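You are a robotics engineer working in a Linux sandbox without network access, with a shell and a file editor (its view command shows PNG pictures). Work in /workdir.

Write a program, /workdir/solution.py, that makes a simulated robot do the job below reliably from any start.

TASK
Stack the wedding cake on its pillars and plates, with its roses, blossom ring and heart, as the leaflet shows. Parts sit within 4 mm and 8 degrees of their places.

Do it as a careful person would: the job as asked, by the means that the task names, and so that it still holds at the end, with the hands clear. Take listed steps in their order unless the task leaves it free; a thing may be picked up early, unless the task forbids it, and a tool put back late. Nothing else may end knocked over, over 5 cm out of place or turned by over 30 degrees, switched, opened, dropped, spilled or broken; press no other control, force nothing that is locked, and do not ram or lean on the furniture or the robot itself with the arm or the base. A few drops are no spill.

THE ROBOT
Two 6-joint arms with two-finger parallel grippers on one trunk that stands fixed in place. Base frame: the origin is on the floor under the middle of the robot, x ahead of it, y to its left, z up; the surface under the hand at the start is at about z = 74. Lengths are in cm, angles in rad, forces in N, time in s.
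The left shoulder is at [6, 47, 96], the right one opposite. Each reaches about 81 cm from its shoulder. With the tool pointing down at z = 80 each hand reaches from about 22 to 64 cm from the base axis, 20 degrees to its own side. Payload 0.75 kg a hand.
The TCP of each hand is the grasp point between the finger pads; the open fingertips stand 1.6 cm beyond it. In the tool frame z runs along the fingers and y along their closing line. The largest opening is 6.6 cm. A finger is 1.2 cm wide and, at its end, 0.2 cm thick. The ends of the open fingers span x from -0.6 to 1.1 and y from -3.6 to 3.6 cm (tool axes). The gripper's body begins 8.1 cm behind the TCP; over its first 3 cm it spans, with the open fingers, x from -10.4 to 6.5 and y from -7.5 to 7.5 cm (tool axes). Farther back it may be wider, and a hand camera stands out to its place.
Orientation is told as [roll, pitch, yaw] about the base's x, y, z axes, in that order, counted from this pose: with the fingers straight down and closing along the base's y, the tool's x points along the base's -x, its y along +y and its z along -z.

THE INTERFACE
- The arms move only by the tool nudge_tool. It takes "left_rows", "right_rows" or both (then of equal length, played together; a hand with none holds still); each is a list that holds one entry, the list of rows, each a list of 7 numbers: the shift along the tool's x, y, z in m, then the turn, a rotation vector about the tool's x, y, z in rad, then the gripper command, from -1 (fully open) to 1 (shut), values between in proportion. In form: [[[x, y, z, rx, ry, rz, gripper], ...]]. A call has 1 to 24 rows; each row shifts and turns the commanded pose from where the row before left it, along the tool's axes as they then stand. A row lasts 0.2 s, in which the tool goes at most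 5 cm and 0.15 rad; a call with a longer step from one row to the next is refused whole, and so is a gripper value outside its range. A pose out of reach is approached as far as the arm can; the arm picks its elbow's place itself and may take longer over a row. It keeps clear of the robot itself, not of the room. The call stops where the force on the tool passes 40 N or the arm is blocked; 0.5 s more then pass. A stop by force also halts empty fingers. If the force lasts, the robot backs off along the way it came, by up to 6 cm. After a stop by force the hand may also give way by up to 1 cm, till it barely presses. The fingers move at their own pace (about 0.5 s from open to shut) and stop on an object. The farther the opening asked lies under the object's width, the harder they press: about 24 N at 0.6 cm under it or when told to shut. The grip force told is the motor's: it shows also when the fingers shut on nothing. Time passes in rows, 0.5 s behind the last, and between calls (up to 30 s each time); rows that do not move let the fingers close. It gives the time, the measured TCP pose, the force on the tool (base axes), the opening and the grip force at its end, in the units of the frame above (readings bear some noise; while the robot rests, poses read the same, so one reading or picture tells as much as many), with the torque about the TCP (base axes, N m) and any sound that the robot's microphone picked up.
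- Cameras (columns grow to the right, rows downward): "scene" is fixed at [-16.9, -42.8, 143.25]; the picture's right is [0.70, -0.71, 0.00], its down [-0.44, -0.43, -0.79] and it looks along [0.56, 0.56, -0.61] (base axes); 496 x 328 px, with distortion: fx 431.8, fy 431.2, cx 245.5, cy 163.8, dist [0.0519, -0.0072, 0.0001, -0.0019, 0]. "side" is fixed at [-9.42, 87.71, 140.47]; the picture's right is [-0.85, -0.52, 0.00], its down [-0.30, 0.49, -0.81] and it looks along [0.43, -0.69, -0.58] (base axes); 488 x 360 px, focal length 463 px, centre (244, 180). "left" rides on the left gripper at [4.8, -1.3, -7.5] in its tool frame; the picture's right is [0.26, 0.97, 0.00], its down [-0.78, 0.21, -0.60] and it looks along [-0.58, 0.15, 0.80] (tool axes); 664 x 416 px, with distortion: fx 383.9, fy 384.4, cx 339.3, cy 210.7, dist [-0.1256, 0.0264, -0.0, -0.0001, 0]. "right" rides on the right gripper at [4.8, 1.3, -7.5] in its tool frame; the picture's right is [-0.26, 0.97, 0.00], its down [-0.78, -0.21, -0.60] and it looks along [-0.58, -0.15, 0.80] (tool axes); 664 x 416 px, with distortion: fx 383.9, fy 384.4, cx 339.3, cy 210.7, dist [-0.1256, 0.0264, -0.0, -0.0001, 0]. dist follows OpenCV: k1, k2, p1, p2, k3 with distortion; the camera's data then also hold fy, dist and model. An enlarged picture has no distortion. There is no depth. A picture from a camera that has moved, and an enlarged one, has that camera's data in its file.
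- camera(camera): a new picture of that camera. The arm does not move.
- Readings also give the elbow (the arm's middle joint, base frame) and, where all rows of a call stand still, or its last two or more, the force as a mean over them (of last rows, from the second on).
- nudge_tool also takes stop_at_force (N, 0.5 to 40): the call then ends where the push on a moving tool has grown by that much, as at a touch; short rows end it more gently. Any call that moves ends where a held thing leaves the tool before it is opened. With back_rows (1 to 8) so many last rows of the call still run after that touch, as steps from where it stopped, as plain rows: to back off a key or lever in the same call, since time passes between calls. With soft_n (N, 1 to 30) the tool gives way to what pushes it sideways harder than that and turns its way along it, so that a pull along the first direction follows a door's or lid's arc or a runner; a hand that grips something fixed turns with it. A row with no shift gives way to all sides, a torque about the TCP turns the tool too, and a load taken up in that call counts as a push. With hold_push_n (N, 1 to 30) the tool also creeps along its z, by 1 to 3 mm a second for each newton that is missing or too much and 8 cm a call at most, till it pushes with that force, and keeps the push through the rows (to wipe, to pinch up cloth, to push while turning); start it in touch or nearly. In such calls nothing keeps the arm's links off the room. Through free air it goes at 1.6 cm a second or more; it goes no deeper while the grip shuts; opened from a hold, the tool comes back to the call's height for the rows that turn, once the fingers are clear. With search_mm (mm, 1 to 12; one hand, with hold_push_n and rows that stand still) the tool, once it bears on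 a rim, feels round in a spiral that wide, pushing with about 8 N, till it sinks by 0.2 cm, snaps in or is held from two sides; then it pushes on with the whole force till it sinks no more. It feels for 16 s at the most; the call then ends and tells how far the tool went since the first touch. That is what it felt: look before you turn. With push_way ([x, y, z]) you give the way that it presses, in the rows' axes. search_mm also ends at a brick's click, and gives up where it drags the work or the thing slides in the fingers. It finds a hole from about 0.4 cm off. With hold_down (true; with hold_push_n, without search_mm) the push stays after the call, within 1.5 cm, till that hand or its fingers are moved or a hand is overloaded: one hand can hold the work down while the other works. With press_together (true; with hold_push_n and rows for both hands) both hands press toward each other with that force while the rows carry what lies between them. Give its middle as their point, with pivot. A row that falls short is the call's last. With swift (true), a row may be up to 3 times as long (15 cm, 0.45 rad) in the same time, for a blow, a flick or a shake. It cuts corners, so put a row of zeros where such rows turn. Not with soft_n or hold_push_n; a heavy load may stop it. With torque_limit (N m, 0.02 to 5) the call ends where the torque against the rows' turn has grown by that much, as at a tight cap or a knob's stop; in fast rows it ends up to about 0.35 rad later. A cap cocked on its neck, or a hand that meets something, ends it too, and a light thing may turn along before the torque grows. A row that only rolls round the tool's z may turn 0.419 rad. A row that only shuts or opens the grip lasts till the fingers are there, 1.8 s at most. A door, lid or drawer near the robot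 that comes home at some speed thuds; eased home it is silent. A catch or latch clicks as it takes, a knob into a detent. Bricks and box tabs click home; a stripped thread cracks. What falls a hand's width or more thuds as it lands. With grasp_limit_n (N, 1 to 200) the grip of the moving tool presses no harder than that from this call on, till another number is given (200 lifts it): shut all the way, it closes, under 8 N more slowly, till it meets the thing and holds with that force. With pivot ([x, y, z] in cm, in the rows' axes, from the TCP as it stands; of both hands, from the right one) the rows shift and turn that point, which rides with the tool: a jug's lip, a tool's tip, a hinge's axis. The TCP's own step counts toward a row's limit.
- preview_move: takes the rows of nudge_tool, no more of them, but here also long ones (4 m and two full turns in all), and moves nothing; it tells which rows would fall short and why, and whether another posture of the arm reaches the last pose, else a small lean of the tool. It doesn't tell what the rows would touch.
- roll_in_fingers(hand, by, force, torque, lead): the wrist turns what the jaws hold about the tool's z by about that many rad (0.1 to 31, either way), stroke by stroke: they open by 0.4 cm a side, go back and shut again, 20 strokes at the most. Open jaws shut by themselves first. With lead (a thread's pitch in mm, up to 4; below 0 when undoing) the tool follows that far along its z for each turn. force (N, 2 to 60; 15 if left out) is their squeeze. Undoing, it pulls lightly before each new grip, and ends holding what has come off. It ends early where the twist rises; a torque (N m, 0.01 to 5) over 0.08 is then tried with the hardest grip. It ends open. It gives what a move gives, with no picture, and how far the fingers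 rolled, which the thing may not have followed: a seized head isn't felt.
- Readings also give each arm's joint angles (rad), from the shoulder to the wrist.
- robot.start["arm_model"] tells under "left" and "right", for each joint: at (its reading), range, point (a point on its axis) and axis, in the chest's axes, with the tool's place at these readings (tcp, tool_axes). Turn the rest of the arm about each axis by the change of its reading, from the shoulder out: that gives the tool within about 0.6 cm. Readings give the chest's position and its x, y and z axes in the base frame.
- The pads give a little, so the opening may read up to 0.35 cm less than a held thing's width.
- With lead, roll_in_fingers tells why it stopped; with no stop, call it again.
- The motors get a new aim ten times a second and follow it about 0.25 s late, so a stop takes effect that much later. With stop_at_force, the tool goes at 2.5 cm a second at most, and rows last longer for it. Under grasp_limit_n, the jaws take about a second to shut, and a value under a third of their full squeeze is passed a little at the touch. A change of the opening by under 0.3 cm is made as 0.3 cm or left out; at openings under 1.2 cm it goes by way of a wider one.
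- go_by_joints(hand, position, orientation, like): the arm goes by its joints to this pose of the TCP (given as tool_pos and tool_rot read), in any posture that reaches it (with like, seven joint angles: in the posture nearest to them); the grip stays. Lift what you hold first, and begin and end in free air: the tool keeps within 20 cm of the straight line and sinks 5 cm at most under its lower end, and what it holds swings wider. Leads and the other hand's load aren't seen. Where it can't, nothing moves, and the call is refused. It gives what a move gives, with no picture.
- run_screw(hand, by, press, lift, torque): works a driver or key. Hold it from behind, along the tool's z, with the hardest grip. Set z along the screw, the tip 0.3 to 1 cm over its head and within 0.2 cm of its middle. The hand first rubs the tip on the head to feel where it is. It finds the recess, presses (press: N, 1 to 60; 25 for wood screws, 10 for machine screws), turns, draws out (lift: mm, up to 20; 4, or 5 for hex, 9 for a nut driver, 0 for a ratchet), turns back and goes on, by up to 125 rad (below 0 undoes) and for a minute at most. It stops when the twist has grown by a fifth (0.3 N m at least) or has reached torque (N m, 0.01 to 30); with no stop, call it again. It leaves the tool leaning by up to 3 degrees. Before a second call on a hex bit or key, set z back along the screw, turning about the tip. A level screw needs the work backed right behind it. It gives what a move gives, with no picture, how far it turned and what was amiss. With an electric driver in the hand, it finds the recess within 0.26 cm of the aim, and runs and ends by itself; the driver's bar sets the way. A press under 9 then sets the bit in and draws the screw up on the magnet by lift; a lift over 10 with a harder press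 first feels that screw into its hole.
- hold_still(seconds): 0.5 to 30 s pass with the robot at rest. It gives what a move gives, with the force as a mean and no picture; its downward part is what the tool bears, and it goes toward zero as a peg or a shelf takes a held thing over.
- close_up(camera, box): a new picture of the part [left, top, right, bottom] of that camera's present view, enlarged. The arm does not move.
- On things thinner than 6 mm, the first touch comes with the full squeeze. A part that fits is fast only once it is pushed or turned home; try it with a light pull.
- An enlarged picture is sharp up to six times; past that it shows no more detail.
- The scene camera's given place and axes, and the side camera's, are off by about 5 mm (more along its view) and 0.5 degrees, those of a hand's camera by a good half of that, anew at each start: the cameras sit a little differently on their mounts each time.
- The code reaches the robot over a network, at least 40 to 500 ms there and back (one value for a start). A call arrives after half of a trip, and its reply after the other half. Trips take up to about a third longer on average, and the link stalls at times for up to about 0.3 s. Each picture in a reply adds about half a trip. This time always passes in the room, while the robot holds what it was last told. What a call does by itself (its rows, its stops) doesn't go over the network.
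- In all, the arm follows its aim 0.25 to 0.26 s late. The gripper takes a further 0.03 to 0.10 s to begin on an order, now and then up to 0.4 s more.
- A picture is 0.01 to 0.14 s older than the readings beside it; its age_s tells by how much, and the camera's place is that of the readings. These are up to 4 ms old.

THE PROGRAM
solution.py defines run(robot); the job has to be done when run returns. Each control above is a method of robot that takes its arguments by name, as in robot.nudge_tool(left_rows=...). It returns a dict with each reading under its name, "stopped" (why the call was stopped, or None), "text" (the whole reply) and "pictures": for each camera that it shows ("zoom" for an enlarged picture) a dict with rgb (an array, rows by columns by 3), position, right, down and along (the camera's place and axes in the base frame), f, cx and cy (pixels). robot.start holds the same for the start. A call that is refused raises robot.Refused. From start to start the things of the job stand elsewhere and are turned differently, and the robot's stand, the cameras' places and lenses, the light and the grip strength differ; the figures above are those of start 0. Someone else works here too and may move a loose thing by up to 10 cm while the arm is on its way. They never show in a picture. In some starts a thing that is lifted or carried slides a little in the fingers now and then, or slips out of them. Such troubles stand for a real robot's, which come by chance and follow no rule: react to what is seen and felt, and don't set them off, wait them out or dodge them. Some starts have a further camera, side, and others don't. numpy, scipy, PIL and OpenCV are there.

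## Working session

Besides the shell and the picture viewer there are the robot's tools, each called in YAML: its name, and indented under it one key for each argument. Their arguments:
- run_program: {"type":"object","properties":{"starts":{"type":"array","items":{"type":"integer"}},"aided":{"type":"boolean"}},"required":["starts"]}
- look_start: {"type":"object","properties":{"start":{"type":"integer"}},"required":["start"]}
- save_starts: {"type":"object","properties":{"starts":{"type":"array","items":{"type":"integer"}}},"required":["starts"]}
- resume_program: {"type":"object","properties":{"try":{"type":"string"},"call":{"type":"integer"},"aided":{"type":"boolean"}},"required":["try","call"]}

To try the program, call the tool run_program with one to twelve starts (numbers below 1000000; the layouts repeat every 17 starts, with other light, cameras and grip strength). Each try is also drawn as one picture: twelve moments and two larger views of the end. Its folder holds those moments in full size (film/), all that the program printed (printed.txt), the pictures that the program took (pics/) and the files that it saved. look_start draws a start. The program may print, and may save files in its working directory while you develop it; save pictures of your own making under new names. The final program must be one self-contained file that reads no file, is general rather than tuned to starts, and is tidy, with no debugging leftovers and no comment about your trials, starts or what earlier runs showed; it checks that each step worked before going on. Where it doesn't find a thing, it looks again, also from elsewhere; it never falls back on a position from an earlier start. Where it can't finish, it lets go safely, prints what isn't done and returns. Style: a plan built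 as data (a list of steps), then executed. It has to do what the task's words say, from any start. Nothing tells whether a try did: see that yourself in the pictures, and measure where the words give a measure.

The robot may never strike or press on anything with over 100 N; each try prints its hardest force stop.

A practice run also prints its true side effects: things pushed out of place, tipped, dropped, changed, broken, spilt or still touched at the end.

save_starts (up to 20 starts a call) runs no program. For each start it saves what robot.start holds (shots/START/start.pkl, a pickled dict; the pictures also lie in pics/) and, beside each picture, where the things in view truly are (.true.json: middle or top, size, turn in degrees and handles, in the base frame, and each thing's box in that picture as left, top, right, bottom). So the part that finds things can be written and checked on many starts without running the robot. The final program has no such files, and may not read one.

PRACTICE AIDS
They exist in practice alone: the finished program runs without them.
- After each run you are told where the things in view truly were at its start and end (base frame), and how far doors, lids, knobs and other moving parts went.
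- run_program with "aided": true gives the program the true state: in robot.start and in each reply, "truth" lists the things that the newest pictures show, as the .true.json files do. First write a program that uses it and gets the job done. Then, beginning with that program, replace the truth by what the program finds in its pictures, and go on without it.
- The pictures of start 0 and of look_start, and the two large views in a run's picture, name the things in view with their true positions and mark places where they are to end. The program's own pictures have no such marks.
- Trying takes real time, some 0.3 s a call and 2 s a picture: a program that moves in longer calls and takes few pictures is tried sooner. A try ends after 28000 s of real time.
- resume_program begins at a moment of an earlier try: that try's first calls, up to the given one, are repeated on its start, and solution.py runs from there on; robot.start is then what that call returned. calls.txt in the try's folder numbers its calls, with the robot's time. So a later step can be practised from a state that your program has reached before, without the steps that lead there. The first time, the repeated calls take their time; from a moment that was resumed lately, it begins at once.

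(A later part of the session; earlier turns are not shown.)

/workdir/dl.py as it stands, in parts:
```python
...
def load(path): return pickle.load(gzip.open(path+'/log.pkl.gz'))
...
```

run_program:
  starts: [18,25,27,28,29,30,31,32,33]

```text
start 18: the program ran to its end; ended at 3763 s after 1529 calls; force stops 0; side effects: none; picture: runs/020_start18/film.png
truly, at the start (base frame, cm): bottom cake tier middle [38.0, 15.0, 78.1], turned -90.0 degrees; pink sugar rose middle [34.1, 32.8, 76.4], turned -91.0 degrees; pink sugar rose middle [35.6, -1.3, 76.4], turned -90.0 degrees; pink sugar rose middle [34.1, 38.0, 76.4], turned -91.0 degrees; pink sugar rose middle [35.6, -6.5, 76.4], turned -90.0 degrees; red sugar rose middle [28.5, 32.9, 76.6], turned -91.0 degrees; long pillar middle [44.3, 32.7, 77.9], turned -91.0 degrees; long pillar middle [47.7, 0.7, 77.9], turned -125.0 degrees; long pillar middle [44.3, 37.9, 77.9], turned -91.0 degrees; long pillar middle [45.8, -6.5, 77.9], turned -90.0 degrees; large separator plate middle [33.2, -17.1, 76.5], turned -90.0 degrees; middle cake tier middle [44.7, 54.1, 78.0], turned -1.0 degrees; red sugar rose middle [30.0, -1.3, 76.6], turned -90.0 degrees; short pillar middle [39.3, 32.8, 77.1], turned -91.0 degrees; short pillar middle [53.4, 0.9, 74.9], turned -80.0 degrees; short pillar middle [39.3, 38.0, 77.1], turned -91.0 degrees
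truly, at the end (base frame, cm): bottom cake tier middle [38.0, 15.0, 78.1], turned -90.0 degrees; pink sugar rose middle [45.2, 15.0, 82.1], turned -122.0 degrees; pink sugar rose middle [38.0, 22.2, 82.1], turned -46.0 degrees; pink sugar rose middle [30.8, 15.0, 82.1], turned -122.0 degrees; pink sugar rose middle [38.0, 7.9, 82.1], turned -44.0 degrees; red sugar rose middle [38.1, 15.1, 94.1], turned -85.0 degrees; long pillar middle [41.7, 11.3, 83.6], turned -135.0 degrees; long pillar middle [34.3, 18.8, 83.6], turned -82.0 degrees; long pillar middle [41.8, 18.7, 83.6], turned -106.0 degrees; long pillar middle [34.3, 11.3, 83.6], turned -46.0 degrees; large separator plate middle [38.0, 15.0, 87.7], turned -90.0 degrees; middle cake tier middle [38.0, 15.1, 90.3], turned -90.0 degrees; red sugar rose middle [38.1, 15.0, 82.9], turned -137.0 degrees; short pillar middle [40.7, 17.8, 94.0], turned -91.0 degrees; short pillar middle [54.9, 0.9, 74.9], turned -91.0 degrees; short pillar middle [40.7, 12.4, 94.0], turned -30.0 degrees
TROUBLE 586 a part (short) is not where it should be
TROUBLE 702 no hand can take a part for the short pillars
TROUBLE 775 no hand can take a part for the short pillars
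TROUBLE 848 no hand can take a part for the short pillars
TROUBLE 902 no hand can take a part for the short pillars
TROUBLE 956 no hand can take a part for the short pillars
TROUBLE 1010 no hand can take a part for the short pillars
TROUBLE 1063 no hand can take a part for the short pillars
TROUBLE 1136 no hand can take a part for the short pillars
TROUBLE 1189 no hand can take a part for the short pillars
TROUBLE 1249 no hand can take a part for the short pillars
TROUBLE 1302 no hand can take a part for the short pillars
TROUBLE 1375 no hand can take a part for the short pillars
TROUBLE 1448 no hand can take a part for the short pillars
Stopped, as no hand can take a part for the short pillars. Not done: the short pillars, the small plate, the top tier, the blossom ring, the heart
stacked 15 2335 s cpu 484 MB 349 pics 577

start 25: the program ran to its end; ended at 4725 s after 1632 calls; force stops 0; side effects: wd short2 on the floor; picture: runs/020_start25/film.png
truly, at the start (base frame, cm): bottom cake tier middle [43.0, 0.0, 78.1], turned -90.0 degrees; pink sugar rose middle [38.8, 18.3, 76.4], turned -88.0 degrees; pink sugar rose middle [40.3, -16.2, 76.4], turned -87.0 degrees; pink sugar rose middle [38.7, 23.5, 76.4], turned -88.0 degrees; pink sugar rose middle [40.6, -21.4, 76.4], turned -87.0 degrees; red sugar rose middle [33.3, 18.1, 76.6], turned -88.0 degrees; long pillar middle [49.0, 18.6, 77.9], turned -88.0 degrees; long pillar middle [50.2, -14.0, 77.9], turned 12.0 degrees; long pillar middle [48.8, 23.8, 77.9], turned -88.0 degrees; long pillar middle [50.8, -20.9, 77.9], turned -87.0 degrees; large separator plate middle [38.8, -32.1, 76.5], turned -87.0 degrees; middle cake tier middle [52.3, 39.9, 78.0], turned -84.0 degrees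; red sugar rose middle [34.7, -16.5, 76.6], turned -87.0 degrees; short pillar middle [45.4, 19.4, 77.1], turned -109.0 degrees; short pillar middle [44.1, -14.9, 77.1], turned 64.0 degrees; short pillar middle [57.1, 11.4, 76.3], turned 168.0 degrees
truly, at the end (base frame, cm): bottom cake tier middle [43.0, 0.0, 78.1], turned -90.0 degrees; pink sugar rose middle [43.0, 7.1, 82.1], turned -104.0 degrees; pink sugar rose middle [43.0, -7.2, 82.1], turned -71.0 degrees; pink sugar rose middle [35.9, 0.0, 82.1], turned -134.0 degrees; pink sugar rose middle [50.2, 0.0, 82.1], turned 18.0 degrees; red sugar rose middle [43.0, 0.0, 82.9], turned -162.0 degrees; long pillar middle [46.8, 3.7, 83.6], turned -73.0 degrees; long pillar middle [46.7, -3.7, 83.6], turned 27.0 degrees; long pillar middle [39.3, 3.7, 83.6], turned -117.0 degrees; long pillar middle [39.3, -3.7, 83.6], turned -57.0 degrees; large separator plate middle [43.0, 0.0, 87.7], turned -90.0 degrees; middle cake tier middle [43.1, 0.0, 90.3], turned -91.0 degrees; red sugar rose middle [43.0, 0.0, 94.1], turned -102.0 degrees; short pillar middle [40.3, 2.8, 94.0], turned -64.0 degrees; short pillar middle [45.8, 2.7, 94.0], turned 32.0 degrees; short pillar middle [91.9, 0.5, 0.9], turned 106.0 degrees
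TROUBLE 545 the left arm has no clear way
TROUBLE 552 a part (short) is not where it should be
TROUBLE 588 the left arm has no clear way
TROUBLE 594 a part (short) is not where it should be
TROUBLE 625 the left arm has no clear way
TROUBLE 632 a part (short) is not where it should be
TROUBLE 762 a part (short) is not where it should be
TROUBLE 918 a part for the short pillars was not found
TROUBLE 1017 a part for the short pillars was not found
TROUBLE 1126 a part for the short pillars was not found
TROUBLE 1219 a part for the short pillars was not found
TROUBLE 1325 a part for the short pillars was not found
TROUBLE 1426 a part for the short pillars was not found
TROUBLE 1528 a part for the short pillars was not found
Stopped, as a part for the short pillars was not found. Not done: the short pillars, the small plate, the top tier, the blossom ring, the heart
stacked 15 2679 s cpu 562 MB 307 pics 575

start 27: the program ran to its end; ended at 1998 s after 762 calls; force stops 0; side effects: none; picture: runs/020_start27/film.png
truly, at the start (base frame, cm): bottom cake tier middle [40.6, 5.2, 78.1], turned -86.0 degrees; pink sugar rose middle [35.0, 22.4, 76.4], turned -90.0 degrees; pink sugar rose middle [35.6, -11.3, 76.4], turned -90.0 degrees; pink sugar rose middle [35.0, 27.6, 76.4], turned -90.0 degrees; pink sugar rose middle [33.3, -16.0, 75.8], turned 50.0 degrees; red sugar rose middle [40.2, 23.6, 76.6], turned -112.0 degrees; long pillar middle [45.2, 22.5, 77.9], turned -90.0 degrees; long pillar middle [45.8, -11.3, 77.9], turned -90.0 degrees; long pillar middle [45.2, 27.7, 77.9], turned -90.0 degrees; long pillar middle [45.8, -16.5, 77.9], turned -90.0 degrees; large separator plate middle [33.2, -27.1, 76.5], turned -90.0 degrees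; middle cake tier middle [51.3, 44.0, 77.8], turned 138.0 degrees; red sugar rose middle [30.0, -11.3, 76.6], turned -90.0 degrees; short pillar middle [39.1, 34.2, 77.1], turned 111.0 degrees; short pillar middle [50.0, -10.8, 77.1], turned 54.0 degrees; short pillar middle [38.7, 40.3, 77.1], turned -150.0 degrees
truly, at the end (base frame, cm): bottom cake tier middle [40.6, 5.2, 78.1], turned -86.0 degrees; pink sugar rose middle [47.7, 5.7, 82.1], turned -104.0 degrees; pink sugar rose middle [33.4, 4.7, 82.1], turned -74.0 degrees; pink sugar rose middle [40.0, 12.3, 82.1], turned -74.0 degrees; pink sugar rose middle [41.1, -2.0, 82.1], turned -37.0 degrees; red sugar rose middle [40.6, 5.1, 94.1], turned -67.0 degrees; long pillar middle [44.0, 9.1, 83.6], turned -89.0 degrees; long pillar middle [37.2, 1.3, 83.6], turned -75.0 degrees; long pillar middle [44.6, 1.8, 83.6], turned -34.0 degrees; large separator plate middle [40.6, 5.2, 87.7], turned 4.0 degrees; middle cake tier middle [40.6, 5.1, 90.3], turned 3.0 degrees; red sugar rose middle [40.6, 5.2, 82.9], turned -121.0 degrees; short pillar middle [43.4, 2.5, 94.0], turned 158.0 degrees; short pillar middle [38.0, 2.2, 94.0], turned 67.0 degrees; short pillar middle [43.1, 7.9, 94.0], turned -150.0 degrees; short pillar middle [37.7, 7.6, 94.0], turned -29.0 degrees
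stacked 20 1287 s cpu 110 MB 306 pics 246

start 28: the program ran to its end; ended at 1660 s after 780 calls; force stops 0; side effects: none; picture: runs/020_start28/film.png
truly, at the start (base frame, cm): bottom cake tier middle [46.4, 5.6, 78.1], turned -92.0 degrees; pink sugar rose middle [46.2, 22.2, 76.4], turned -61.0 degrees; pink sugar rose middle [45.6, -11.3, 76.4], turned -90.0 degrees; pink sugar rose middle [44.9, 27.6, 76.4], turned -91.0 degrees; pink sugar rose middle [45.6, -16.5, 76.4], turned -90.0 degrees; red sugar rose middle [39.2, 22.5, 76.6], turned -91.0 degrees; long pillar middle [56.2, 23.0, 77.9], turned 165.0 degrees; long pillar middle [60.3, -10.1, 77.9], turned 106.0 degrees; long pillar middle [55.1, 27.3, 77.9], turned -91.0 degrees; long pillar middle [57.1, -13.6, 77.9], turned -104.0 degrees; large separator plate middle [43.2, -27.1, 76.5], turned -90.0 degrees; middle cake tier middle [59.6, 42.0, 78.0], turned 147.0 degrees; red sugar rose middle [40.0, -11.3, 76.6], turned -90.0 degrees; short pillar middle [51.0, 30.3, 77.1], turned -19.0 degrees; short pillar middle [50.8, -11.3, 77.1], turned -90.0 degrees; short pillar middle [61.7, 19.4, 76.3], turned 176.0 degrees
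truly, at the end (base frame, cm): bottom cake tier middle [46.4, 5.6, 78.1], turned -92.0 degrees; pink sugar rose middle [46.6, 12.8, 82.1], turned -105.0 degrees; pink sugar rose middle [39.2, 5.8, 82.1], turned -56.0 degrees; pink sugar rose middle [53.6, 5.3, 82.1], turned -75.0 degrees; pink sugar rose middle [46.1, -1.6, 82.1], turned -74.0 degrees; red sugar rose middle [46.3, 5.6, 94.1], turned -47.0 degrees; long pillar middle [50.2, 9.1, 83.6], turned 150.0 degrees; long pillar middle [49.9, 1.8, 83.6], turned 122.0 degrees; long pillar middle [42.8, 9.4, 83.6], turned -122.0 degrees; long pillar middle [42.5, 2.0, 83.6], turned -74.0 degrees; large separator plate middle [46.3, 5.6, 87.7], turned -92.0 degrees; middle cake tier middle [46.2, 5.6, 90.3], turned 88.0 degrees; red sugar rose middle [46.4, 5.6, 82.9], turned -134.0 degrees; short pillar middle [43.6, 8.5, 94.0], turned -62.0 degrees; short pillar middle [43.4, 3.1, 94.0], turned -61.0 degrees; short pillar middle [49.1, 8.2, 94.0], turned -168.0 degrees
TROUBLE 150 a part (pink) is not where it should be
stacked 20 1243 s cpu 144 MB 337 pics 266

start 29: the program ran to its end; ended at 1603 s after 750 calls; force stops 3, the hardest at 70 N; side effects: none; picture: runs/020_start29/film.png
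truly, at the start (base frame, cm): bottom cake tier middle [33.0, 20.0, 78.1], turned -90.0 degrees; pink sugar rose middle [33.3, 36.2, 76.4], turned 155.0 degrees; pink sugar rose middle [30.6, 3.7, 76.4], turned -90.0 degrees; pink sugar rose middle [28.7, 41.3, 76.4], turned -87.0 degrees; pink sugar rose middle [30.6, -1.5, 76.4], turned -90.0 degrees; red sugar rose middle [23.4, 35.9, 76.6], turned -87.0 degrees; long pillar middle [39.2, 36.6, 77.9], turned -87.0 degrees; long pillar middle [42.6, 5.5, 77.9], turned 61.0 degrees; long pillar middle [38.9, 41.8, 77.9], turned -87.0 degrees; long pillar middle [40.8, -1.5, 77.9], turned -90.0 degrees; large separator plate middle [28.2, -12.1, 76.5], turned -90.0 degrees; middle cake tier middle [41.0, 61.0, 77.9], turned -70.0 degrees; red sugar rose middle [25.0, 3.7, 76.6], turned -90.0 degrees; short pillar middle [46.7, 34.2, 74.9], turned -122.0 degrees; short pillar middle [38.2, 4.5, 77.1], turned 129.0 degrees; short pillar middle [33.9, 41.6, 77.1], turned -87.0 degrees
truly, at the end (base frame, cm): bottom cake tier middle [33.0, 20.0, 78.1], turned -90.0 degrees; pink sugar rose middle [25.8, 20.1, 82.1], turned 157.0 degrees; pink sugar rose middle [33.0, 27.2, 82.1], turned -46.0 degrees; pink sugar rose middle [40.2, 20.0, 82.1], turned -118.0 degrees; pink sugar rose middle [33.0, 12.8, 82.1], turned -61.0 degrees; red sugar rose middle [33.2, 20.0, 94.1], turned -85.0 degrees; long pillar middle [36.7, 23.7, 83.6], turned -104.0 degrees; long pillar middle [29.3, 23.7, 83.6], turned 32.0 degrees; long pillar middle [36.7, 16.3, 83.6], turned -131.0 degrees; long pillar middle [29.3, 16.3, 83.6], turned -120.0 degrees; large separator plate middle [33.1, 20.0, 87.7], turned -90.0 degrees; middle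 cake tier middle [33.1, 19.9, 90.3], turned -179.0 degrees; red sugar rose middle [33.0, 20.1, 82.9], turned -136.0 degrees; short pillar middle [30.5, 17.3, 94.0], turned -31.0 degrees; short pillar middle [35.9, 17.3, 94.0], turned 85.0 degrees; short pillar middle [35.8, 22.7, 94.0], turned -102.0 degrees
TROUBLE 589 a part (small) is not where it should be
TROUBLE 624 a part (small) is not where it should be
TROUBLE 659 a part (small) is not where it should be
TROUBLE 693 a part (small) is not where it should be
TROUBLE 729 a part (small) is not where it should be
TROUBLE 732 the left arm was stopped: stopped in row 4 (left hand): the 
TROUBLE 735 the left arm was stopped: stopped in row 2 (left hand): the 
TROUBLE 738 the left arm was stopped: stopped in row 2 (left hand): the 
TROUBLE 751 the left arm has no clear way
TROUBLE 751 the left arm has no clear way
TROUBLE 751 the left arm has no clear way
TROUBLE 751 the left arm has no clear way
TROUBLE 751 the left arm has no clear way
TROUBLE 751 the left arm has no clear way
Stopped, as the left arm has no clear way. Not done: the small plate, the top tier, the blossom ring, the heart
stacked 16 1061 s cpu 116 MB 341 pics 231

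start 30: the program ran to its end; ended at 1841 s after 760 calls; force stops 0; side effects: none; picture: runs/020_start30/film.png
truly, at the start (base frame, cm): bottom cake tier middle [38.0, 5.0, 78.1], turned -90.0 degrees; pink sugar rose middle [40.8, 22.5, 76.4], turned 138.0 degrees; pink sugar rose middle [35.6, -11.3, 76.4], turned -90.0 degrees; pink sugar rose middle [34.6, 26.5, 76.4], turned -91.0 degrees; pink sugar rose middle [35.6, -16.5, 76.4], turned -90.0 degrees; red sugar rose middle [28.9, 21.4, 76.6], turned -91.0 degrees; long pillar middle [43.4, 29.2, 77.9], turned -173.0 degrees; long pillar middle [53.6, -11.6, 74.9], turned -89.0 degrees; long pillar middle [44.9, 33.0, 77.9], turned 4.0 degrees; long pillar middle [45.0, -17.7, 77.9], turned 73.0 degrees; large separator plate middle [33.2, -27.1, 76.5], turned -90.0 degrees; middle cake tier middle [46.4, 43.7, 78.0], turned -57.0 degrees; red sugar rose middle [30.0, -11.3, 76.6], turned -90.0 degrees; short pillar middle [48.6, 19.5, 77.1], turned 72.0 degrees; short pillar middle [40.8, -11.3, 77.1], turned -90.0 degrees; short pillar middle [39.6, 29.3, 77.1], turned 91.0 degrees
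truly, at the end (base frame, cm): bottom cake tier middle [38.0, 5.0, 78.1], turned -90.0 degrees; pink sugar rose middle [45.2, 4.9, 82.1], turned 109.0 degrees; pink sugar rose middle [30.8, 4.9, 82.1], turned -60.0 degrees; pink sugar rose middle [38.0, 12.2, 82.1], turned -106.0 degrees; pink sugar rose middle [38.0, -2.3, 82.1], turned -73.0 degrees; red sugar rose middle [38.0, 5.0, 94.1], turned -122.0 degrees; long pillar middle [41.7, 8.7, 83.6], turned 157.0 degrees; long pillar middle [34.3, 1.3, 83.6], turned -109.0 degrees; long pillar middle [41.7, 1.3, 83.6], turned 34.0 degrees; long pillar middle [34.3, 8.7, 83.6], turned 148.0 degrees; large separator plate middle [38.0, 5.0, 87.7], turned 0.0 degrees; middle cake tier middle [38.0, 4.9, 90.3], turned -90.0 degrees; red sugar rose middle [38.0, 5.0, 82.9], turned -17.0 degrees; short pillar middle [40.7, 7.6, 94.0], turned 56.0 degrees; short pillar middle [35.3, 2.2, 94.0], turned -72.0 degrees; short pillar middle [35.3, 7.6, 94.0], turned 61.0 degrees
TROUBLE 649 a part (ring) is not where it should be
stacked 20 1225 s cpu 119 MB 274 pics 255

start 31: the program ran to its end; ended at 3420 s after 1352 calls; force stops 0; side effects: none; picture: runs/020_start31/film.png
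truly, at the start (base frame, cm): bottom cake tier middle [44.1, 9.9, 78.1], turned -89.0 degrees; pink sugar rose middle [39.2, 27.1, 76.4], turned -92.0 degrees; pink sugar rose middle [41.8, -5.0, 76.4], turned 108.0 degrees; pink sugar rose middle [39.4, 32.3, 76.4], turned -92.0 degrees; pink sugar rose middle [40.6, -11.5, 76.4], turned -90.0 degrees; red sugar rose middle [33.6, 27.3, 76.6], turned -92.0 degrees; long pillar middle [49.4, 26.7, 77.9], turned -92.0 degrees; long pillar middle [52.7, -4.0, 77.9], turned 173.0 degrees; long pillar middle [48.5, 30.3, 77.9], turned -144.0 degrees; long pillar middle [49.8, -10.0, 77.9], turned 176.0 degrees; large separator plate middle [38.2, -22.1, 76.5], turned -90.0 degrees; middle cake tier middle [53.2, 45.7, 78.0], turned -82.0 degrees; red sugar rose middle [35.0, -6.3, 76.6], turned -90.0 degrees; short pillar middle [44.4, 26.9, 77.1], turned -92.0 degrees; short pillar middle [45.8, -6.3, 77.1], turned -90.0 degrees; short pillar middle [53.5, 24.4, 77.1], turned -172.0 degrees
truly, at the end (base frame, cm): bottom cake tier middle [44.2, 9.9, 78.1], turned -89.0 degrees; pink sugar rose middle [51.3, 10.1, 82.1], turned -106.0 degrees; pink sugar rose middle [36.9, 9.7, 82.1], turned 139.0 degrees; pink sugar rose middle [44.0, 17.0, 82.1], turned -107.0 degrees; pink sugar rose middle [44.3, 2.7, 82.1], turned -56.0 degrees; red sugar rose middle [44.2, 10.1, 94.1], turned -107.0 degrees; long pillar middle [47.8, 13.7, 83.6], turned -105.0 degrees; long pillar middle [40.5, 6.1, 83.6], turned -171.0 degrees; long pillar middle [40.4, 13.5, 83.6], turned -159.0 degrees; long pillar middle [47.9, 6.3, 83.6], turned -155.0 degrees; large separator plate middle [44.2, 10.0, 87.7], turned 2.0 degrees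; middle cake tier middle [44.2, 10.0, 90.3], turned -90.0 degrees; red sugar rose middle [44.1, 9.9, 82.9], turned -103.0 degrees; short pillar middle [46.9, 12.8, 94.0], turned -76.0 degrees; short pillar middle [41.5, 7.3, 94.0], turned -45.0 degrees; short pillar middle [41.5, 12.8, 94.0], turned 105.0 degrees
TROUBLE 571 a part (short) is not where it should be
TROUBLE 675 a part (top) is not where it should be
TROUBLE 783 the left arm has no clear way
TROUBLE 829 the left arm has no clear way
TROUBLE 877 the left arm has no clear way
TROUBLE 924 the left arm has no clear way
TROUBLE 971 the left arm has no clear way
TROUBLE 1017 the left arm has no clear way
TROUBLE 1065 the left arm has no clear way
TROUBLE 1113 the left arm has no clear way
TROUBLE 1160 the left arm has no clear way
TROUBLE 1207 the left arm has no clear way
TROUBLE 1254 the left arm has no clear way
TROUBLE 1302 the left arm has no clear way
Stopped, as the left arm has no clear way. Not done: the heart
stacked 19 2066 s cpu 244 MB 264 pics 479

start 32: the program ran to its end; ended at 1715 s after 772 calls; force stops 0; side effects: none; picture: runs/020_start32/film.png
truly, at the start (base frame, cm): bottom cake tier middle [34.8, 4.9, 78.1], turned -90.0 degrees; pink sugar rose middle [30.6, 21.3, 76.4], turned -90.0 degrees; pink sugar rose middle [30.5, -11.1, 76.4], turned -90.0 degrees; pink sugar rose middle [30.6, 26.5, 76.4], turned -90.0 degrees; pink sugar rose middle [30.5, -16.3, 76.4], turned -90.0 degrees; red sugar rose middle [36.0, 24.1, 76.6], turned 100.0 degrees; long pillar middle [38.9, 21.7, 77.9], turned -98.0 degrees; long pillar middle [41.3, -9.1, 77.9], turned -76.0 degrees; long pillar middle [40.8, 26.5, 77.9], turned -90.0 degrees; long pillar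 middle [42.0, -13.7, 77.9], turned -109.0 degrees; large separator plate middle [28.1, -26.9, 76.5], turned -90.0 degrees; middle cake tier middle [48.4, 40.1, 77.7], turned 109.0 degrees; red sugar rose middle [24.9, -11.1, 76.6], turned -90.0 degrees; short pillar middle [35.8, 21.3, 77.1], turned -90.0 degrees; short pillar middle [37.0, -10.3, 77.1], turned -78.0 degrees; short pillar middle [47.5, 19.9, 76.0], turned 120.0 degrees
truly, at the end (base frame, cm): bottom cake tier middle [34.8, 4.9, 78.1], turned -90.0 degrees; pink sugar rose middle [34.8, 12.1, 82.1], turned -91.0 degrees; pink sugar rose middle [34.7, -2.3, 82.1], turned -91.0 degrees; pink sugar rose middle [41.9, 4.9, 82.1], turned -120.0 degrees; pink sugar rose middle [27.6, 4.9, 82.1], turned -148.0 degrees; red sugar rose middle [34.9, 4.9, 94.1], turned 100.0 degrees; long pillar middle [38.5, 8.6, 83.6], turned -97.0 degrees; long pillar middle [38.5, 1.2, 83.6], turned -61.0 degrees; long pillar middle [31.1, 1.2, 83.6], turned -105.0 degrees; long pillar middle [31.1, 8.6, 83.6], turned -118.0 degrees; large separator plate middle [34.9, 4.9, 87.7], turned 180.0 degrees; middle cake tier middle [34.9, 4.8, 90.3], turned 89.0 degrees; red sugar rose middle [34.8, 4.9, 82.9], turned -106.0 degrees; short pillar middle [37.7, 7.5, 94.0], turned -91.0 degrees; short pillar middle [32.2, 2.1, 94.0], turned -80.0 degrees; short pillar middle [32.3, 7.5, 94.0], turned 151.0 degrees
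TROUBLE 383 a part (middle) is not where it should be
stacked 20 1211 s cpu 131 MB 280 pics 262

start 33: the program ran to its end; ended at 1792 s after 761 calls; force stops 0; side effects: none; picture: runs/020_start33/film.png
truly, at the start (base frame, cm): bottom cake tier middle [38.7, 9.0, 78.1], turned -90.0 degrees; pink sugar rose middle [35.6, 26.3, 76.4], turned -90.0 degrees; pink sugar rose middle [35.8, -6.4, 76.4], turned -91.0 degrees; pink sugar rose middle [35.7, 34.1, 76.4], turned 104.0 degrees; pink sugar rose middle [34.0, -9.8, 75.8], turned -103.0 degrees; red sugar rose middle [30.0, 26.3, 76.6], turned -90.0 degrees; long pillar middle [45.8, 26.3, 77.9], turned -90.0 degrees; long pillar middle [46.0, -6.5, 77.9], turned -91.0 degrees; long pillar middle [45.8, 31.5, 77.9], turned -90.0 degrees; long pillar middle [46.0, -11.7, 77.9], turned -91.0 degrees; large separator plate middle [33.2, -22.1, 76.5], turned -91.0 degrees; middle cake tier middle [47.3, 47.5, 78.0], turned -57.0 degrees; red sugar rose middle [30.2, -6.3, 76.6], turned -91.0 degrees; short pillar middle [39.8, 28.4, 77.1], turned -95.0 degrees; short pillar middle [41.0, -6.4, 77.1], turned -91.0 degrees; short pillar middle [40.8, 31.5, 77.1], turned -90.0 degrees
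truly, at the end (base frame, cm): bottom cake tier middle [38.7, 9.0, 78.1], turned -90.0 degrees; pink sugar rose middle [45.9, 9.0, 82.1], turned -102.0 degrees; pink sugar rose middle [38.7, 1.9, 82.1], turned -91.0 degrees; pink sugar rose middle [38.7, 16.3, 82.1], turned 90.0 degrees; pink sugar rose middle [31.5, 9.1, 82.1], turned -165.0 degrees; red sugar rose middle [38.8, 9.0, 94.1], turned -102.0 degrees; long pillar middle [42.4, 12.8, 83.6], turned -119.0 degrees; long pillar middle [35.0, 5.3, 83.6], turned -78.0 degrees; long pillar middle [35.0, 12.7, 83.6], turned -98.0 degrees; long pillar middle [42.4, 5.4, 83.6], turned -20.0 degrees; large separator plate middle [38.7, 9.0, 87.7], turned 90.0 degrees; middle cake tier middle [38.8, 9.0, 90.3], turned -180.0 degrees; red sugar rose middle [38.7, 9.1, 82.9], turned -16.0 degrees; short pillar middle [36.1, 11.7, 94.0], turned -91.0 degrees; short pillar middle [36.1, 6.3, 94.0], turned -76.0 degrees; short pillar middle [41.5, 11.7, 94.0], turned -83.0 degrees
stacked 20 1221 s cpu 120 MB 286 pics 250
```

```bash
cd /workdir; F='PICK|TROUBLE|FOUND|SET DOWN|CHECK|EVERY|shut|STOP|JAM|NOT L'; echo == 18; awk '$1>=560 && $1<=780' runs/020_start18/notes.txt | cut -c1-175 | tail -22; echo == 25; awk '$1>=530 && $1<=925' runs/020_start25/notes.txt | grep -E "$F|regain" | cut -c1-175; echo == 29; awk '$1>=575 && $1<=751' runs/020_start29/notes.txt | cut -c1-200 | head -64; echo == 31;  awk '$1>=540 && $1<=790' runs/020_start31/notes.txt | grep -E "$F" | cut -c1-175
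```

```text
== 18
570    fit#106 2 mid 0.67/20 sho 0.73/29 moved [ 0.33  0.12 -1.5   0.23  0.08 -0.35] slack [ 0.05 -1.43 -2.3  -0.04  0.18 -0.28]
570   CHECK True 0.73 [ 0.44  0.14  0.3  -0.1   0.12 -0.  ]
571 PICK short right [55.6   1.28 74.97] lean 91 tilt 54  spot 3 gap 1.6
575    fit#107 1 sho 0.70/16 moved [ 1.36  0.29 -0.62  2.08 -8.58 -0.95] slack [-0.12 -0.03  0.9  -0.01  0.03  0.01]
576      glide [-2.29 -3.69 -2.22 -0.48  0.25 -0.12]
582      settle 7 [0.45 1.44 4.12]
583      glide [ -0.91  -9.   -20.09  -1.63   1.02  -0.18]
584   shut 0.0
586      glide [ 0.01  4.62 10.76  0.46 -0.47  0.65]
586 TROUBLE a part (short) is not where it should be [55.6   1.28 74.97]  ['execute', 'advance', 'pick']
608    fit#108 7 bot 0.64/49 rig 0.14/115 lar 0.57/4 top 0.21/92 moved [ 0.33  0.12 -1.5   0.23  0.09 -0.58] slack [ 0.53 -1.03  3.48 -0.08  0.01  0.09]
632 EVERYWHERE
675    fit#109 18 bot 0.53/314 lar 0.56/20 mid 0.69/23 sho 0.60/6 moved [ 0.33  0.12 -1.5   0.23  0.09 -0.58] slack [ 0.2  -0.91 -0.36  0.15  0.08 -0.16]
675    fit#110 18 bot 0.51/313 lar 0.53/20 mid 0.47/24 lef 0.68/275 rig 0.64/247 moved [-0.69 -7.22 -0.05 -0.1   0.03 -1.46] slack [ 1.15 -0.42  0.65  0.    0.04  0.  ]
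702 FOUND [('ring', array([27.17, 39.01, 74.82]), 1), ('short', array([52.52,  0.91, 74.89]), 89)] missing ['heart']
702 TROUBLE no hand can take a part for the short pillars ['execute', 'advance']
704 EVERYWHERE
748    fit#111 18 bot 0.52/289 lar 0.56/20 mid 0.70/23 sho 0.58/6 moved [ 0.33  0.12 -1.5   0.23  0.09 -0.58] slack [0. 0. 0. 0. 0. 0.]
748    fit#112 18 bot 0.52/287 lar 0.57/20 mid 0.61/24 lef 0.68/275 rig 0.63/245 moved [-1.05 -7.41 -0.05 -0.01  0.   -1.56] slack [ 5.9  -1.48  2.6  -0.17  0.27  0.07]
775 FOUND [('ring', array([27.19, 39.  , 74.8 ]), 2), ('short', array([57.09,  0.83, 74.92]), 90)] missing ['heart']
775 TROUBLE no hand can take a part for the short pillars ['execute', 'advance']
777 EVERYWHERE
== 25
532   CHECK True 0.76 [-0.25  0.06  0.19 -0.26 -0.   -0.  ]
533 PICK short left [57.39 11.15 74.  ] lean 1 tilt 30  spot 3 gap 1.6
543   shut 1.82
545 TROUBLE the left arm has no clear way ['execute', 'advance', 'place', 'bring', 'travel']
545 SET DOWN
552 TROUBLE a part (short) is not where it should be [23.17 -0.12 74.14]  ['execute', 'recover', 'set_down']
576 FOUND [('short', array([40.39, -2.83, 91.61]), 0), ('short', array([23.28, -0.13, 74.05]), 1)] missing []
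576 PICK short left [23.28 -0.13 74.05] lean 1 tilt 30  spot 3 gap 1.6
587   shut 1.72
588 TROUBLE the left arm has no clear way ['execute', 'advance', 'place', 'bring', 'travel']
588 SET DOWN
594 TROUBLE a part (short) is not where it should be [23.19 -0.29 74.36]  ['execute', 'recover', 'set_down']
615 FOUND [('short', array([40.39, -2.83, 91.61]), 0), ('short', array([23.43,  0.02, 74.06]), 0)] missing []
615 PICK short left [23.43  0.02 74.06] lean 0 tilt 30  spot 3 gap 1.6
623   shut 1.8
625 TROUBLE the left arm has no clear way ['execute', 'advance', 'place', 'bring', 'travel']
625 SET DOWN
632 TROUBLE a part (short) is not where it should be [23.06 -0.02 74.18]  ['execute', 'recover', 'set_down']
666 EVERYWHERE
759 FOUND [('heart', array([ 34.91, -22.1 ,  74.96]), 1), ('short', array([62.02, 10.12, 74.22]), 30)] missing []
759 PICK short left [62.02 10.12 74.22] lean 30 tilt 54  spot None gap 1.6
762 TROUBLE a part (short) is not where it should be [62.02 10.12 74.22]  ['execute', 'advance', 'pick']
814 EVERYWHERE
918 FOUND [('ring', array([32.14, 24.31, 74.82]), 1), ('heart', array([ 34.89, -22.04,  74.97]), 1)] missing ['short']
918 TROUBLE a part for the short pillars was not found ['execute', 'advance']
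921 EVERYWHERE
== 29
575      glide [-1.96  1.9  -0.35  0.03 -0.09 -0.06]
577    fit#105 2 mid 0.70/7 sho 0.76/23 moved [ 0.32 -0.08 -0.3  -1.08 -1.   -0.06] slack [-1.2   0.91 -2.56 -0.02 -0.09 -0.16]
577   CHECK True 0.75 [ 0.58  0.13  0.17 -0.35 -0.61  0.  ]
577 PICK small left [23.56 52.3  74.87] lean 0 tilt 15  spot 0 gap 1.6
582    fit#106 1 sma 0.67/17 moved [-2.   -0.24 -0.12  0.18  0.03 -0.19] slack [ 0.12  0.01  0.69 -0.02 -0.01  0.  ]
583      glide [-1.   -0.49  0.1  -0.32  1.2  -0.35]
585      settle 3 [-0.93  0.81  1.49]
586      glide [  1.25  -5.81 -20.82  -0.05   0.01  -0.18]
587   shut 0.0
589      glide [  0.2   -5.22 -19.51   0.56   0.3    0.29]
589 TROUBLE a part (small) is not where it should be [23.56 52.3  74.87]  ['execute', 'advance', 'pick']
611    fit#107 7 bot 0.45/69 lef 0.61/139 rig 0.44/12 rin 0.71/68 moved [-0.65 -0.66  0.6  -0.25 -0.05  0.12] slack [ 3.59  0.71  1.2   0.   -0.33  0.49]
611 FOUND [('heart', array([24.95, -1.71, 74.94]), 1), ('small', array([23.56, 52.31, 74.87]), 0)] missing []
611 PICK small left [23.56 52.31 74.87] lean 0 tilt 15  spot 0 gap 1.6
615    fit#108 1 sma 0.68/16 moved [-2.1  -0.21 -0.07  0.18 -0.01  2.38] slack [ 0.12  0.01  0.42 -0.02 -0.   -0.01]
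616      glide [ 3.41 -2.42 -7.48 -0.38 -0.19 -0.  ]
620      settle 5 [-0.97  0.86  2.61]
621      glide [  1.37  -5.7  -21.76  -0.12  -0.13   0.03]
622   shut 0.0
624      glide [ -5.18  -3.73 -17.19   1.46   0.53   0.02]
624 TROUBLE a part (small) is not where it should be [23.56 52.31 74.87]  ['execute', 'advance', 'pick']
645    fit#109 7 bot 0.44/101 lef 0.60/132 rig 0.54/19 rin 0.63/69 moved [-0.65 -0.66  0.6  -0.25 -0.05  0.12] slack [ 3.92  0.61  1.29 -0.05 -0.13 -0.41]
645 FOUND [('heart', array([24.95, -1.71, 74.94]), 1), ('small', array([23.56, 52.33, 74.86]), 0)] missing []
645 PICK small left [23.56 52.33 74.86] lean 0 tilt 15  spot 0 gap 1.6
648    fit#110 1 sma 0.65/17 moved [-2.   -0.21 -0.11  0.11 -0.03  0.94] slack [ 0.12  0.01  0.64 -0.01 -0.   -0.  ]
649      glide [ 11.42  -2.45 -14.35  -0.75  -1.29  -0.66]
655      settle 7 [-3.12  3.1   5.04]
656      glide [  3.64  -7.87 -24.27  -0.52  -0.35  -0.17]
657   shut 0.0
659      glide [-15.84  -4.51 -18.36   2.3    2.05  -0.36]
659 TROUBLE a part (small) is not where it should be [23.56 52.33 74.86]  ['execute', 'advance', 'pick']
678    fit#111 7 bot 0.42/60 lef 0.69/126 rig 0.33/6 rin 0.67/82 moved [-0.65 -0.66  0.6  -0.25 -0.05  0.12] slack [ 1.88  0.81  0.37 -0.1  -0.23  0.66]
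678 FOUND [('heart', array([24.95, -1.71, 74.94]), 1), ('small', array([23.51, 52.33, 74.83]), 0)] missing []
678 PICK small left [23.51 52.33 74.83] lean 0 tilt 15  spot 0 gap 1.6
682    fit#112 1 sma 0.66/18 moved [-1.8  -0.46 -0.01  0.07  0.04 -0.02] slack [ 0.1   0.03  0.07 -0.01 -0.01  0.  ]
683      glide [ 20.97   1.77 -20.47  -1.2   -2.75  -0.96]
689      settle 7 [-14.93   4.49  18.85]
690      glide [ 17.96  -6.94 -40.3   -1.61  -2.49  -1.33]
691   shut 0.0
693      glide [-13.26  -2.36 -31.     3.2    2.05  -3.62]
693 TROUBLE a part (small) is not where it should be [23.51 52.33 74.83]  ['execute', 'advance', 'pick']
713    fit#113 7 bot 0.38/85 lef 0.73/115 rig 0.42/5 lar 0.68/6 mid 0.33/4 rin 0.66/81 moved [-0.65 -0.66  0.6  -0.25 -0.05  0.12] slack [ 2.23  1.34  0.7  -0.31 -0.19  0.67]
713 FOUND [('heart', array([24.95, -1.71, 74.94]), 1), ('small', array([23.49, 52.35, 74.79]), 0)] missing []
713 PICK small left [23.49 52.35 74.79] lean 0 tilt 15  spot 0 gap 1.6
717    fit#114 1 sma 0.66/15 moved [-1.2  -0.96 -0.02 -0.04 -0.07 -1.21] slack [0.07 0.06 0.13 0.01 0.   0.  ]
718      glide [ 39.58  19.41 -68.16   3.57  -6.28   0.54]
724      settle 7 [-41.48 -18.63  75.62]
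726      glide [  40.34   14.69 -101.32    5.32   -6.55   -0.42]
727   shut 0.0
729      glide [  1.17  23.39 -53.9   10.42  -4.6  -11.24]
729 TROUBLE a part (small) is not where it should be [23.49 52.35 74.79]  ['execute', 'advance', 'pick']
731 STOP stopped in row 4 (left hand): the force on the tool passed its limit at 52 N (the readings are from after the stop); the commanded pose is now the measured one None t: 1565.5
732 TROUBLE the left arm was stopped: stopped in row 4 (left hand): the force on the tool passed its limit at 52 N (the readings are from after the stop); the commanded pose is now the measured one ['
734 STOP stopped in row 2 (left hand): the force on the tool passed its limit at 48 N (the readings are from after the stop); the commanded pose is now the measured one None t: 1569.9
735 TROUBLE the left arm was stopped: stopped in row 2 (left hand): the force on the tool passed its limit at 48 N (the readings are from after the stop); the commanded pose is now the measured one ['
737 STOP stopped in row 2 (left hand): the force on the tool passed its limit at 70 N (the readings are from after the stop); the commanded pose is now the measured one None t: 1574.7
738 TROUBLE the left arm was stopped: stopped in row 2 (left hand): the force on the tool passed its limit at 70 N (the readings are from after the stop); the commanded pose is now the measured one ['
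742 EVERYWHERE
751 TROUBLE the left arm has no clear way ['execute', 'recover', 'look_everywhere', 'scan', 'look_from', 'travel']
751 TROUBLE the left arm has no clear way ['execute', 'recover', 'rest', 'travel']
751 TROUBLE the left arm has no clear way ['execute', 'recover', 'rest', 'travel']
751 TROUBLE the left arm has no clear way ['execute', 'recover', 'rest', 'travel']
751 TROUBLE the left arm has no clear way ['execute', 'recover', 'rest', 'travel']
751 TROUBLE the left arm has no clear way ['execute', 'recover', 'rest', 'travel']
== 31
546   shut 1.79
569   CHECK True 0.78 [ 0.34 -0.09  0.09  0.36  0.24  0.  ]
569 PICK short left [54.12 24.21 74.84] lean 1 tilt 30  spot 1 gap 1.6
571 TROUBLE a part (short) is not where it should be [54.12 24.21 74.84]  ['execute', 'advance', 'pick']
590 FOUND [('pink', array([44.45, 16.93, 80.52]), 1), ('short', array([56.92, 19.35, 74.99]), 91)] missing []
590 PICK short left [56.92 19.35 74.99] lean 91 tilt 54  spot 1 gap 1.6
599   shut 1.72
621   CHECK True 0.78 [ 0.52  0.81  0.08  0.41  0.56 -0.  ]
621 PICK small left [36.02 43.72 74.87] lean 0 tilt 15  spot 0 gap 1.6
629   shut 1.29
656   CHECK True 0.79 [-0.34 -0.07  0.76  0.75  0.41 -0.1 ]
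657 PICK top right [ 51.94 -23.06  74.7 ] lean 1 tilt 0  spot None gap 1.6
666   shut 1.48
667 SET DOWN
675 TROUBLE a part (top) is not where it should be [24.67 -0.19 74.2 ]  ['execute', 'advance', 'set_down']
698 FOUND [('short', array([41.96, 12.4 , 91.58]), 0), ('top', array([24.89, -0.32, 73.94]), 1)] missing []
698 PICK top left [24.89 -0.32 73.94] lean 1 tilt 15  spot 0 gap 1.6
706   shut 1.33
748   CHECK True 0.65 [-0.81  0.56 -0.69 -1.29 -0.44  0.67]
748 PICK ring left [33.37 33.29 74.82] lean 2 tilt 15  spot 0 gap 1.6
756   shut 3.78
780   CHECK True 0.55 [ 0.05 -0.18  0.6  -0.04 -0.32 -0.  ]
780 PICK heart left [ 35.34 -11.8   74.91] lean 0 tilt 42  spot 0 gap 1.6
783 TROUBLE the left arm has no clear way ['execute', 'advance', 'pick', 'travel']
786 EVERYWHERE
```

```bash
cd /workdir; sed -n 583,590p runs/020_start29/calls.txt | cut -c1-260; cat > t37.py <<'E'
from dl import *
path=sys.argv[1];L=load(path)[0];a,b=map(int,sys.argv[2:4]);h=sys.argv[4]
for k in range(a,b):
    n,kw,r=L[k]
    if h+'_rows' in kw:
        rows=np.array(kw[h+'_rows'][0]);print(k,len(rows),'sum',rows[:,:3].sum(0)*100,'t %.1f'%r['t'],np.array(r[h+'_tool_pos']),'F',r[h+'_force'],'q',np.array(r[h+'_joint angles']),{x:y for x,y in r.items() if x not in L[1][2] or x=='stopped' and y})
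E
python t37.py runs/020_start29 577 592 left; python t37.py runs/020_start18 572 587 right; sed -n 1,125p src/a_frames.py
```

```text
583 1242.7 s nudge_tool
584 1244.9 s nudge_tool
585 1245.6 s nudge_tool
586 1246.8 s nudge_tool
587 1248.0 s nudge_tool
588 1249.5 s nudge_tool
589 1254.8 s nudge_tool
590 1256.0 s nudge_tool
577 2 sum [0. 0. 0.] t 1225.8 [24.94 13.57 96.49] F [2.1, 11.4, 4.5] q [ 1.59  0.47  0.    2.05 -1.45  1.7   2.52] {}
578 24 sum [-7.65  5.78 17.44] t 1231.9 [ 33.52  31.68 103.51] F [5.6, -13.1, 0.9] q [ 1.1  -0.06  0.    2.13 -1.08  1.57  0.85] {}
579 24 sum [ 14.92 -10.16  26.82] t 1237.2 [23.87 53.28 82.69] F [6.3, 2.0, 1.6] q [-0.49 -0.09  0.    2.59  0.2   0.77 -2.22] {}
580 4 sum [ 0.77 -0.25  0.21] t 1238.6 [23.53 53.93 82.31] F [8.3, 2.7, 1.8] q [-0.57 -0.09  0.    2.62  0.28  0.73 -2.38] {}
582 6 sum [-0.34 -0.47  1.81] t 1240.5 [23.2  53.4  80.84] F [1.7, 2.7, 7.3] q [-0.55 -0.03  0.    2.64  0.29  0.67 -2.4 ] {}
583 8 sum [-0.09  0.05  0.79] t 1242.7 [23.23 53.3  80.53] F [1.4, 2.8, 8.0] q [-0.55 -0.02  0.    2.64  0.29  0.66 -2.4 ] {}
584 8 sum [-0.06 -0.07  0.35] t 1244.9 [23.04 53.23 80.23] F [-1.6, 2.2, 8.1] q [-0.55  0.    0.    2.64  0.29  0.66 -2.39] {}
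585 8 sum [-0.23  0.17  2.1 ] t 1245.6 [23.03 53.22 80.23] F [-0.8, 1.5, 7.0] q [-0.55  0.    0.    2.64  0.29  0.66 -2.39] {'left hand out of reach, approached as far as the arm can': "row 1 (row 1: the arm would meet the robot's body; short by 0.3 cm and 0.0 rad)"}
586 2 sum [0. 0. 0.] t 1246.8 [23.09 53.17 80.18] F [-1.0, 0.4, 4.5] q [-0.55  0.    0.    2.64  0.3   0.65 -2.4 ] {}
587 2 sum [0. 0. 0.] t 1248.0 [23.07 53.16 80.18] F [-1.0, 0.2, 4.9] q [-0.55  0.    0.    2.64  0.3   0.65 -2.4 ] {}
588 5 sum [ 0.68  0.29 -4.65] t 1249.5 [22.93 54.34 83.94] F [1.5, -1.7, -11.9] q [-0.59 -0.13  0.    2.58  0.22  0.85 -2.35] {}
589 23 sum [-12.38   9.46 -24.96] t 1254.8 [ 40.38  53.11 109.39] F [0.7, 1.6, -10.0] q [-0.18 -0.18  0.    1.68  0.    1.41 -0.02] {}
590 2 sum [0. 0. 0.] t 1256.0 [ 40.37  53.08 109.57] F [-2.2, 1.2, -10.7] q [-0.17 -0.19  0.    1.68  0.    1.41 -0.02] {}
572 24 sum [17.86 13.76 10.88] t 1215.1 [49.12  0.18 78.84] F [-10.2, -14.9, 5.6] q [ 0.96  0.95  0.    1.08 -0.65  0.72 -1.87] {"right joints allow a turn about the tool's z of": [4.887, -1.047]}
573 1 sum [0. 0. 0.] t 1215.9 [49.12  0.29 78.89] F [-8.1, -11.3, 5.6] q [ 0.96  0.95  0.    1.08 -0.66  0.72 -1.87] {"right joints allow a turn about the tool's z of": [4.887, -1.047]}
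575 8 sum [-1.21  0.59  1.91] t 1218.2 [49.81  0.21 77.08] F [2.4, 2.6, 4.8] q [ 0.98  1.    0.    1.15 -1.    0.65 -1.52] {"right joints allow a turn about the tool's z of": [4.538, -1.571]}
576 8 sum [ 0.47 -0.04  0.77] t 1220.3 [50.15  0.51 76.76] F [-11.7, -15.4, 9.2] q [ 0.98  1.02  0.    1.12 -1.    0.65 -1.53] {"right joints allow a turn about the tool's z of": [4.538, -1.396]}
577 8 sum [-0.26  0.46  0.16] t 1222.5 [50.13  0.17 76.69] F [-11.6, -14.8, 11.1] q [ 0.97  1.01  0.    1.13 -1.    0.64 -1.53] {"right joints allow a turn about the tool's z of": [4.538, -1.396]}
578 8 sum [-0.15  0.15  0.1 ] t 1224.7 [50.24  0.11 76.77] F [-12.7, -14.7, 13.7] q [ 0.97  1.01  0.    1.13 -1.    0.65 -1.53] {"right joints allow a turn about the tool's z of": [4.538, -1.396]}
579 8 sum [-0.16  0.1   0.07] t 1226.8 [50.25  0.08 76.72] F [-12.7, -15.1, 12.8] q [ 0.97  1.01  0.    1.13 -1.    0.65 -1.54] {"right joints allow a turn about the tool's z of": [4.538, -1.396]}
580 8 sum [-0.12  0.08  0.03] t 1229.0 [50.31  0.16 76.7 ] F [-12.4, -15.9, 13.3] q [ 0.97  1.01  0.    1.12 -0.99  0.65 -1.54] {"right joints allow a turn about the tool's z of": [4.538, -1.396]}
581 8 sum [-0.11  0.09  0.01] t 1231.2 [50.19  0.08 76.71] F [-12.2, -14.1, 15.0] q [ 0.97  1.01  0.    1.13 -1.    0.65 -1.54] {"right joints allow a turn about the tool's z of": [4.538, -1.396]}
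582 8 sum [-0.01 -0.    2.06] t 1233.4 [51.68  1.1  76.93] F [-14.6, -15.0, 24.1] q [ 0.96  1.06  0.    1.03 -0.97  0.65 -1.58] {"right joints allow a turn about the tool's z of": [4.538, -1.396]}
583 2 sum [0. 0. 0.] t 1235.3 [51.77  1.26 76.93] F [-0.1, 7.6, 20.9] q [ 0.96  1.06  0.    1.02 -0.96  0.64 -1.59] {"right joints allow a turn about the tool's z of": [4.538, -1.396]}
584 2 sum [0. 0. 0.] t 1236.5 [51.84  1.26 76.98] F [-3.2, -1.5, 22.0] q [ 0.96  1.06  0.    1.02 -0.97  0.64 -1.58] {"right joints allow a turn about the tool's z of": [4.538, -1.396]}
585 8 sum [ 1.58 -0.53 -5.53] t 1238.7 [48.71 -0.78 76.61] F [11.7, 16.3, -9.7] q [ 0.99  0.97  0.    1.21 -1.02  0.65 -1.49] {"right joints allow a turn about the tool's z of": [4.538, -1.571]}
"""Stacks the wedding cake as its leaflet shows.

Everything is found in the hand cameras' pictures by fitting solid models to their edges. A survey
calibrates both arms on the bottom tier and finds the parts. Each part is then grasped, held over
its place, measured there by both cameras, lowered in, released and checked. Lengths are in cm.
"""
import itertools
from contextlib import suppress
from dataclasses import dataclass, replace

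import cv2
import numpy as np
from scipy import ndimage
from scipy.optimize import least_squares, linear_sum_assignment
from scipy.spatial.transform import Rotation

HANDS = ("left", "right")
OTHER = {"left": "right", "right": "left"}
UP = np.array([0.0, 0.0, 1.0])
TABLE = 74.0
TRAY_TOP = TABLE + 0.8
WIDE_OPEN = 6.6
PAD = np.array([0.3, 0.0, 1.2])


# ---------------------------------------------------------------- frames

def unit(v):
    return v / (np.linalg.norm(v, axis=-1, keepdims=True) + 1e-12)


def cross(a, b):
    return a[..., [1, 2, 0]] * b[..., [2, 0, 1]] - a[..., [2, 0, 1]] * b[..., [1, 2, 0]]


def about(axis, angle):
    """Rotation matrices about the x, y or z axis (0, 1, 2)."""
    c, s = np.cos(angle), np.sin(angle)
    i, j = (axis + 1) % 3, (axis + 2) % 3
    turn = np.zeros(np.shape(angle) + (3, 3))
    turn[..., axis, axis] = 1
    turn[..., i, i] = turn[..., j, j] = c
    turn[..., j, i], turn[..., i, j] = s, -s
    return turn


def frame(place=(0, 0, 0), turn=np.eye(3)):
    place = np.asarray(place, float)
    pose = np.zeros(np.broadcast_shapes(place.shape[:-1], turn.shape[:-2]) + (4, 4))
    pose[..., :3, :3], pose[..., :3, 3], pose[..., 3, 3] = turn, place, 1
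    return pose


def standing(place, yaw=0.0):
    return frame(place, about(2, yaw))


def pointing(place, axis):
    """A frame whose z runs along the axis and whose y is level."""
    axis = unit(np.asarray(axis, float))
    return frame(place, about(2, np.arctan2(axis[1], axis[0])) @ about(1, np.arccos(np.clip(axis[2], -1, 1))))


def inverse(pose):
    back = np.swapaxes(pose[..., :3, :3], -1, -2)
    return frame(-(back @ pose[..., :3, 3:])[..., 0], back)


def carry(pose, points):
    return np.asarray(points, float) @ np.swapaxes(pose[..., :3, :3], -1, -2) + (
        pose[..., None, :3, 3] if np.ndim(points) > 1 else pose[..., :3, 3])


def shifted(pose, shift):
    moved = pose.copy()
    moved[..., :3, 3] += shift
    return moved


def twisted(pose, twist):
    """Shifts a pose by twist[:3] and turns it about its own origin by twist[3:]."""
    return frame(pose[:3, 3] + twist[:3], cv2.Rodrigues(np.array(twist[3:], float))[0] @ pose[:3, :3])


def twist_between(start, end):
    turn = Rotation.from_matrix(end[:3, :3] @ start[:3, :3].T).as_rotvec()
    return np.r_[end[:3, 3] - start[:3, 3], turn]


def apart(one, two):
    """How unlike two poses are, in cm, with a turn counted at the length of a hand."""
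    return np.linalg.norm(twist_between(one, two) * [1, 1, 1, 12, 12, 12])


def yaw_of(pose):
    return np.arctan2(pose[1, 0] - pose[0, 1], pose[0, 0] + pose[1, 1])


def lean_of(pose):
    return np.arccos(np.clip(pose[2, 2], -1, 1))


def wrapped(angle, period=2 * np.pi):
    return (angle + period / 2) % period - period / 2


def circle(radius, count, phase=0.0):
    angles = phase + 2 * np.pi * np.arange(count) / count
    return radius * np.c_[np.cos(angles), np.sin(angles)]


# ---------------------------------------------------------------- kinematics

SHOULDER = {"left": np.array([6.0, 47.0, 96.0]), "right": np.array([6.0, -47.0, 96.0])}
SIDE = {"left": 1, "right": -1}
UPPER_ARM, FOREARM, WRIST_TO_TCP = np.array([5.955, 0.0, 30.0]), 30.0, 19.97
JOINT_LOW = np.array([-3.054, -1.815, 0.035, -3.054, -1.833, -3.054])
JOINT_HIGH = np.array([3.054, 1.222, 3.107, 3.054, 2.199, 3.054])
FLANGE_TO_TOOL = np.array([[0, 0, 1.0], [0, 1, 0], [-1, 0, 0]])
FINGERS_DOWN = np.diag([-1.0, 1.0, -1.0])


def chain(hand, q):
    """The tool's pose, and each joint's axis and a point on it."""
    sign = -SIDE[hand]
```

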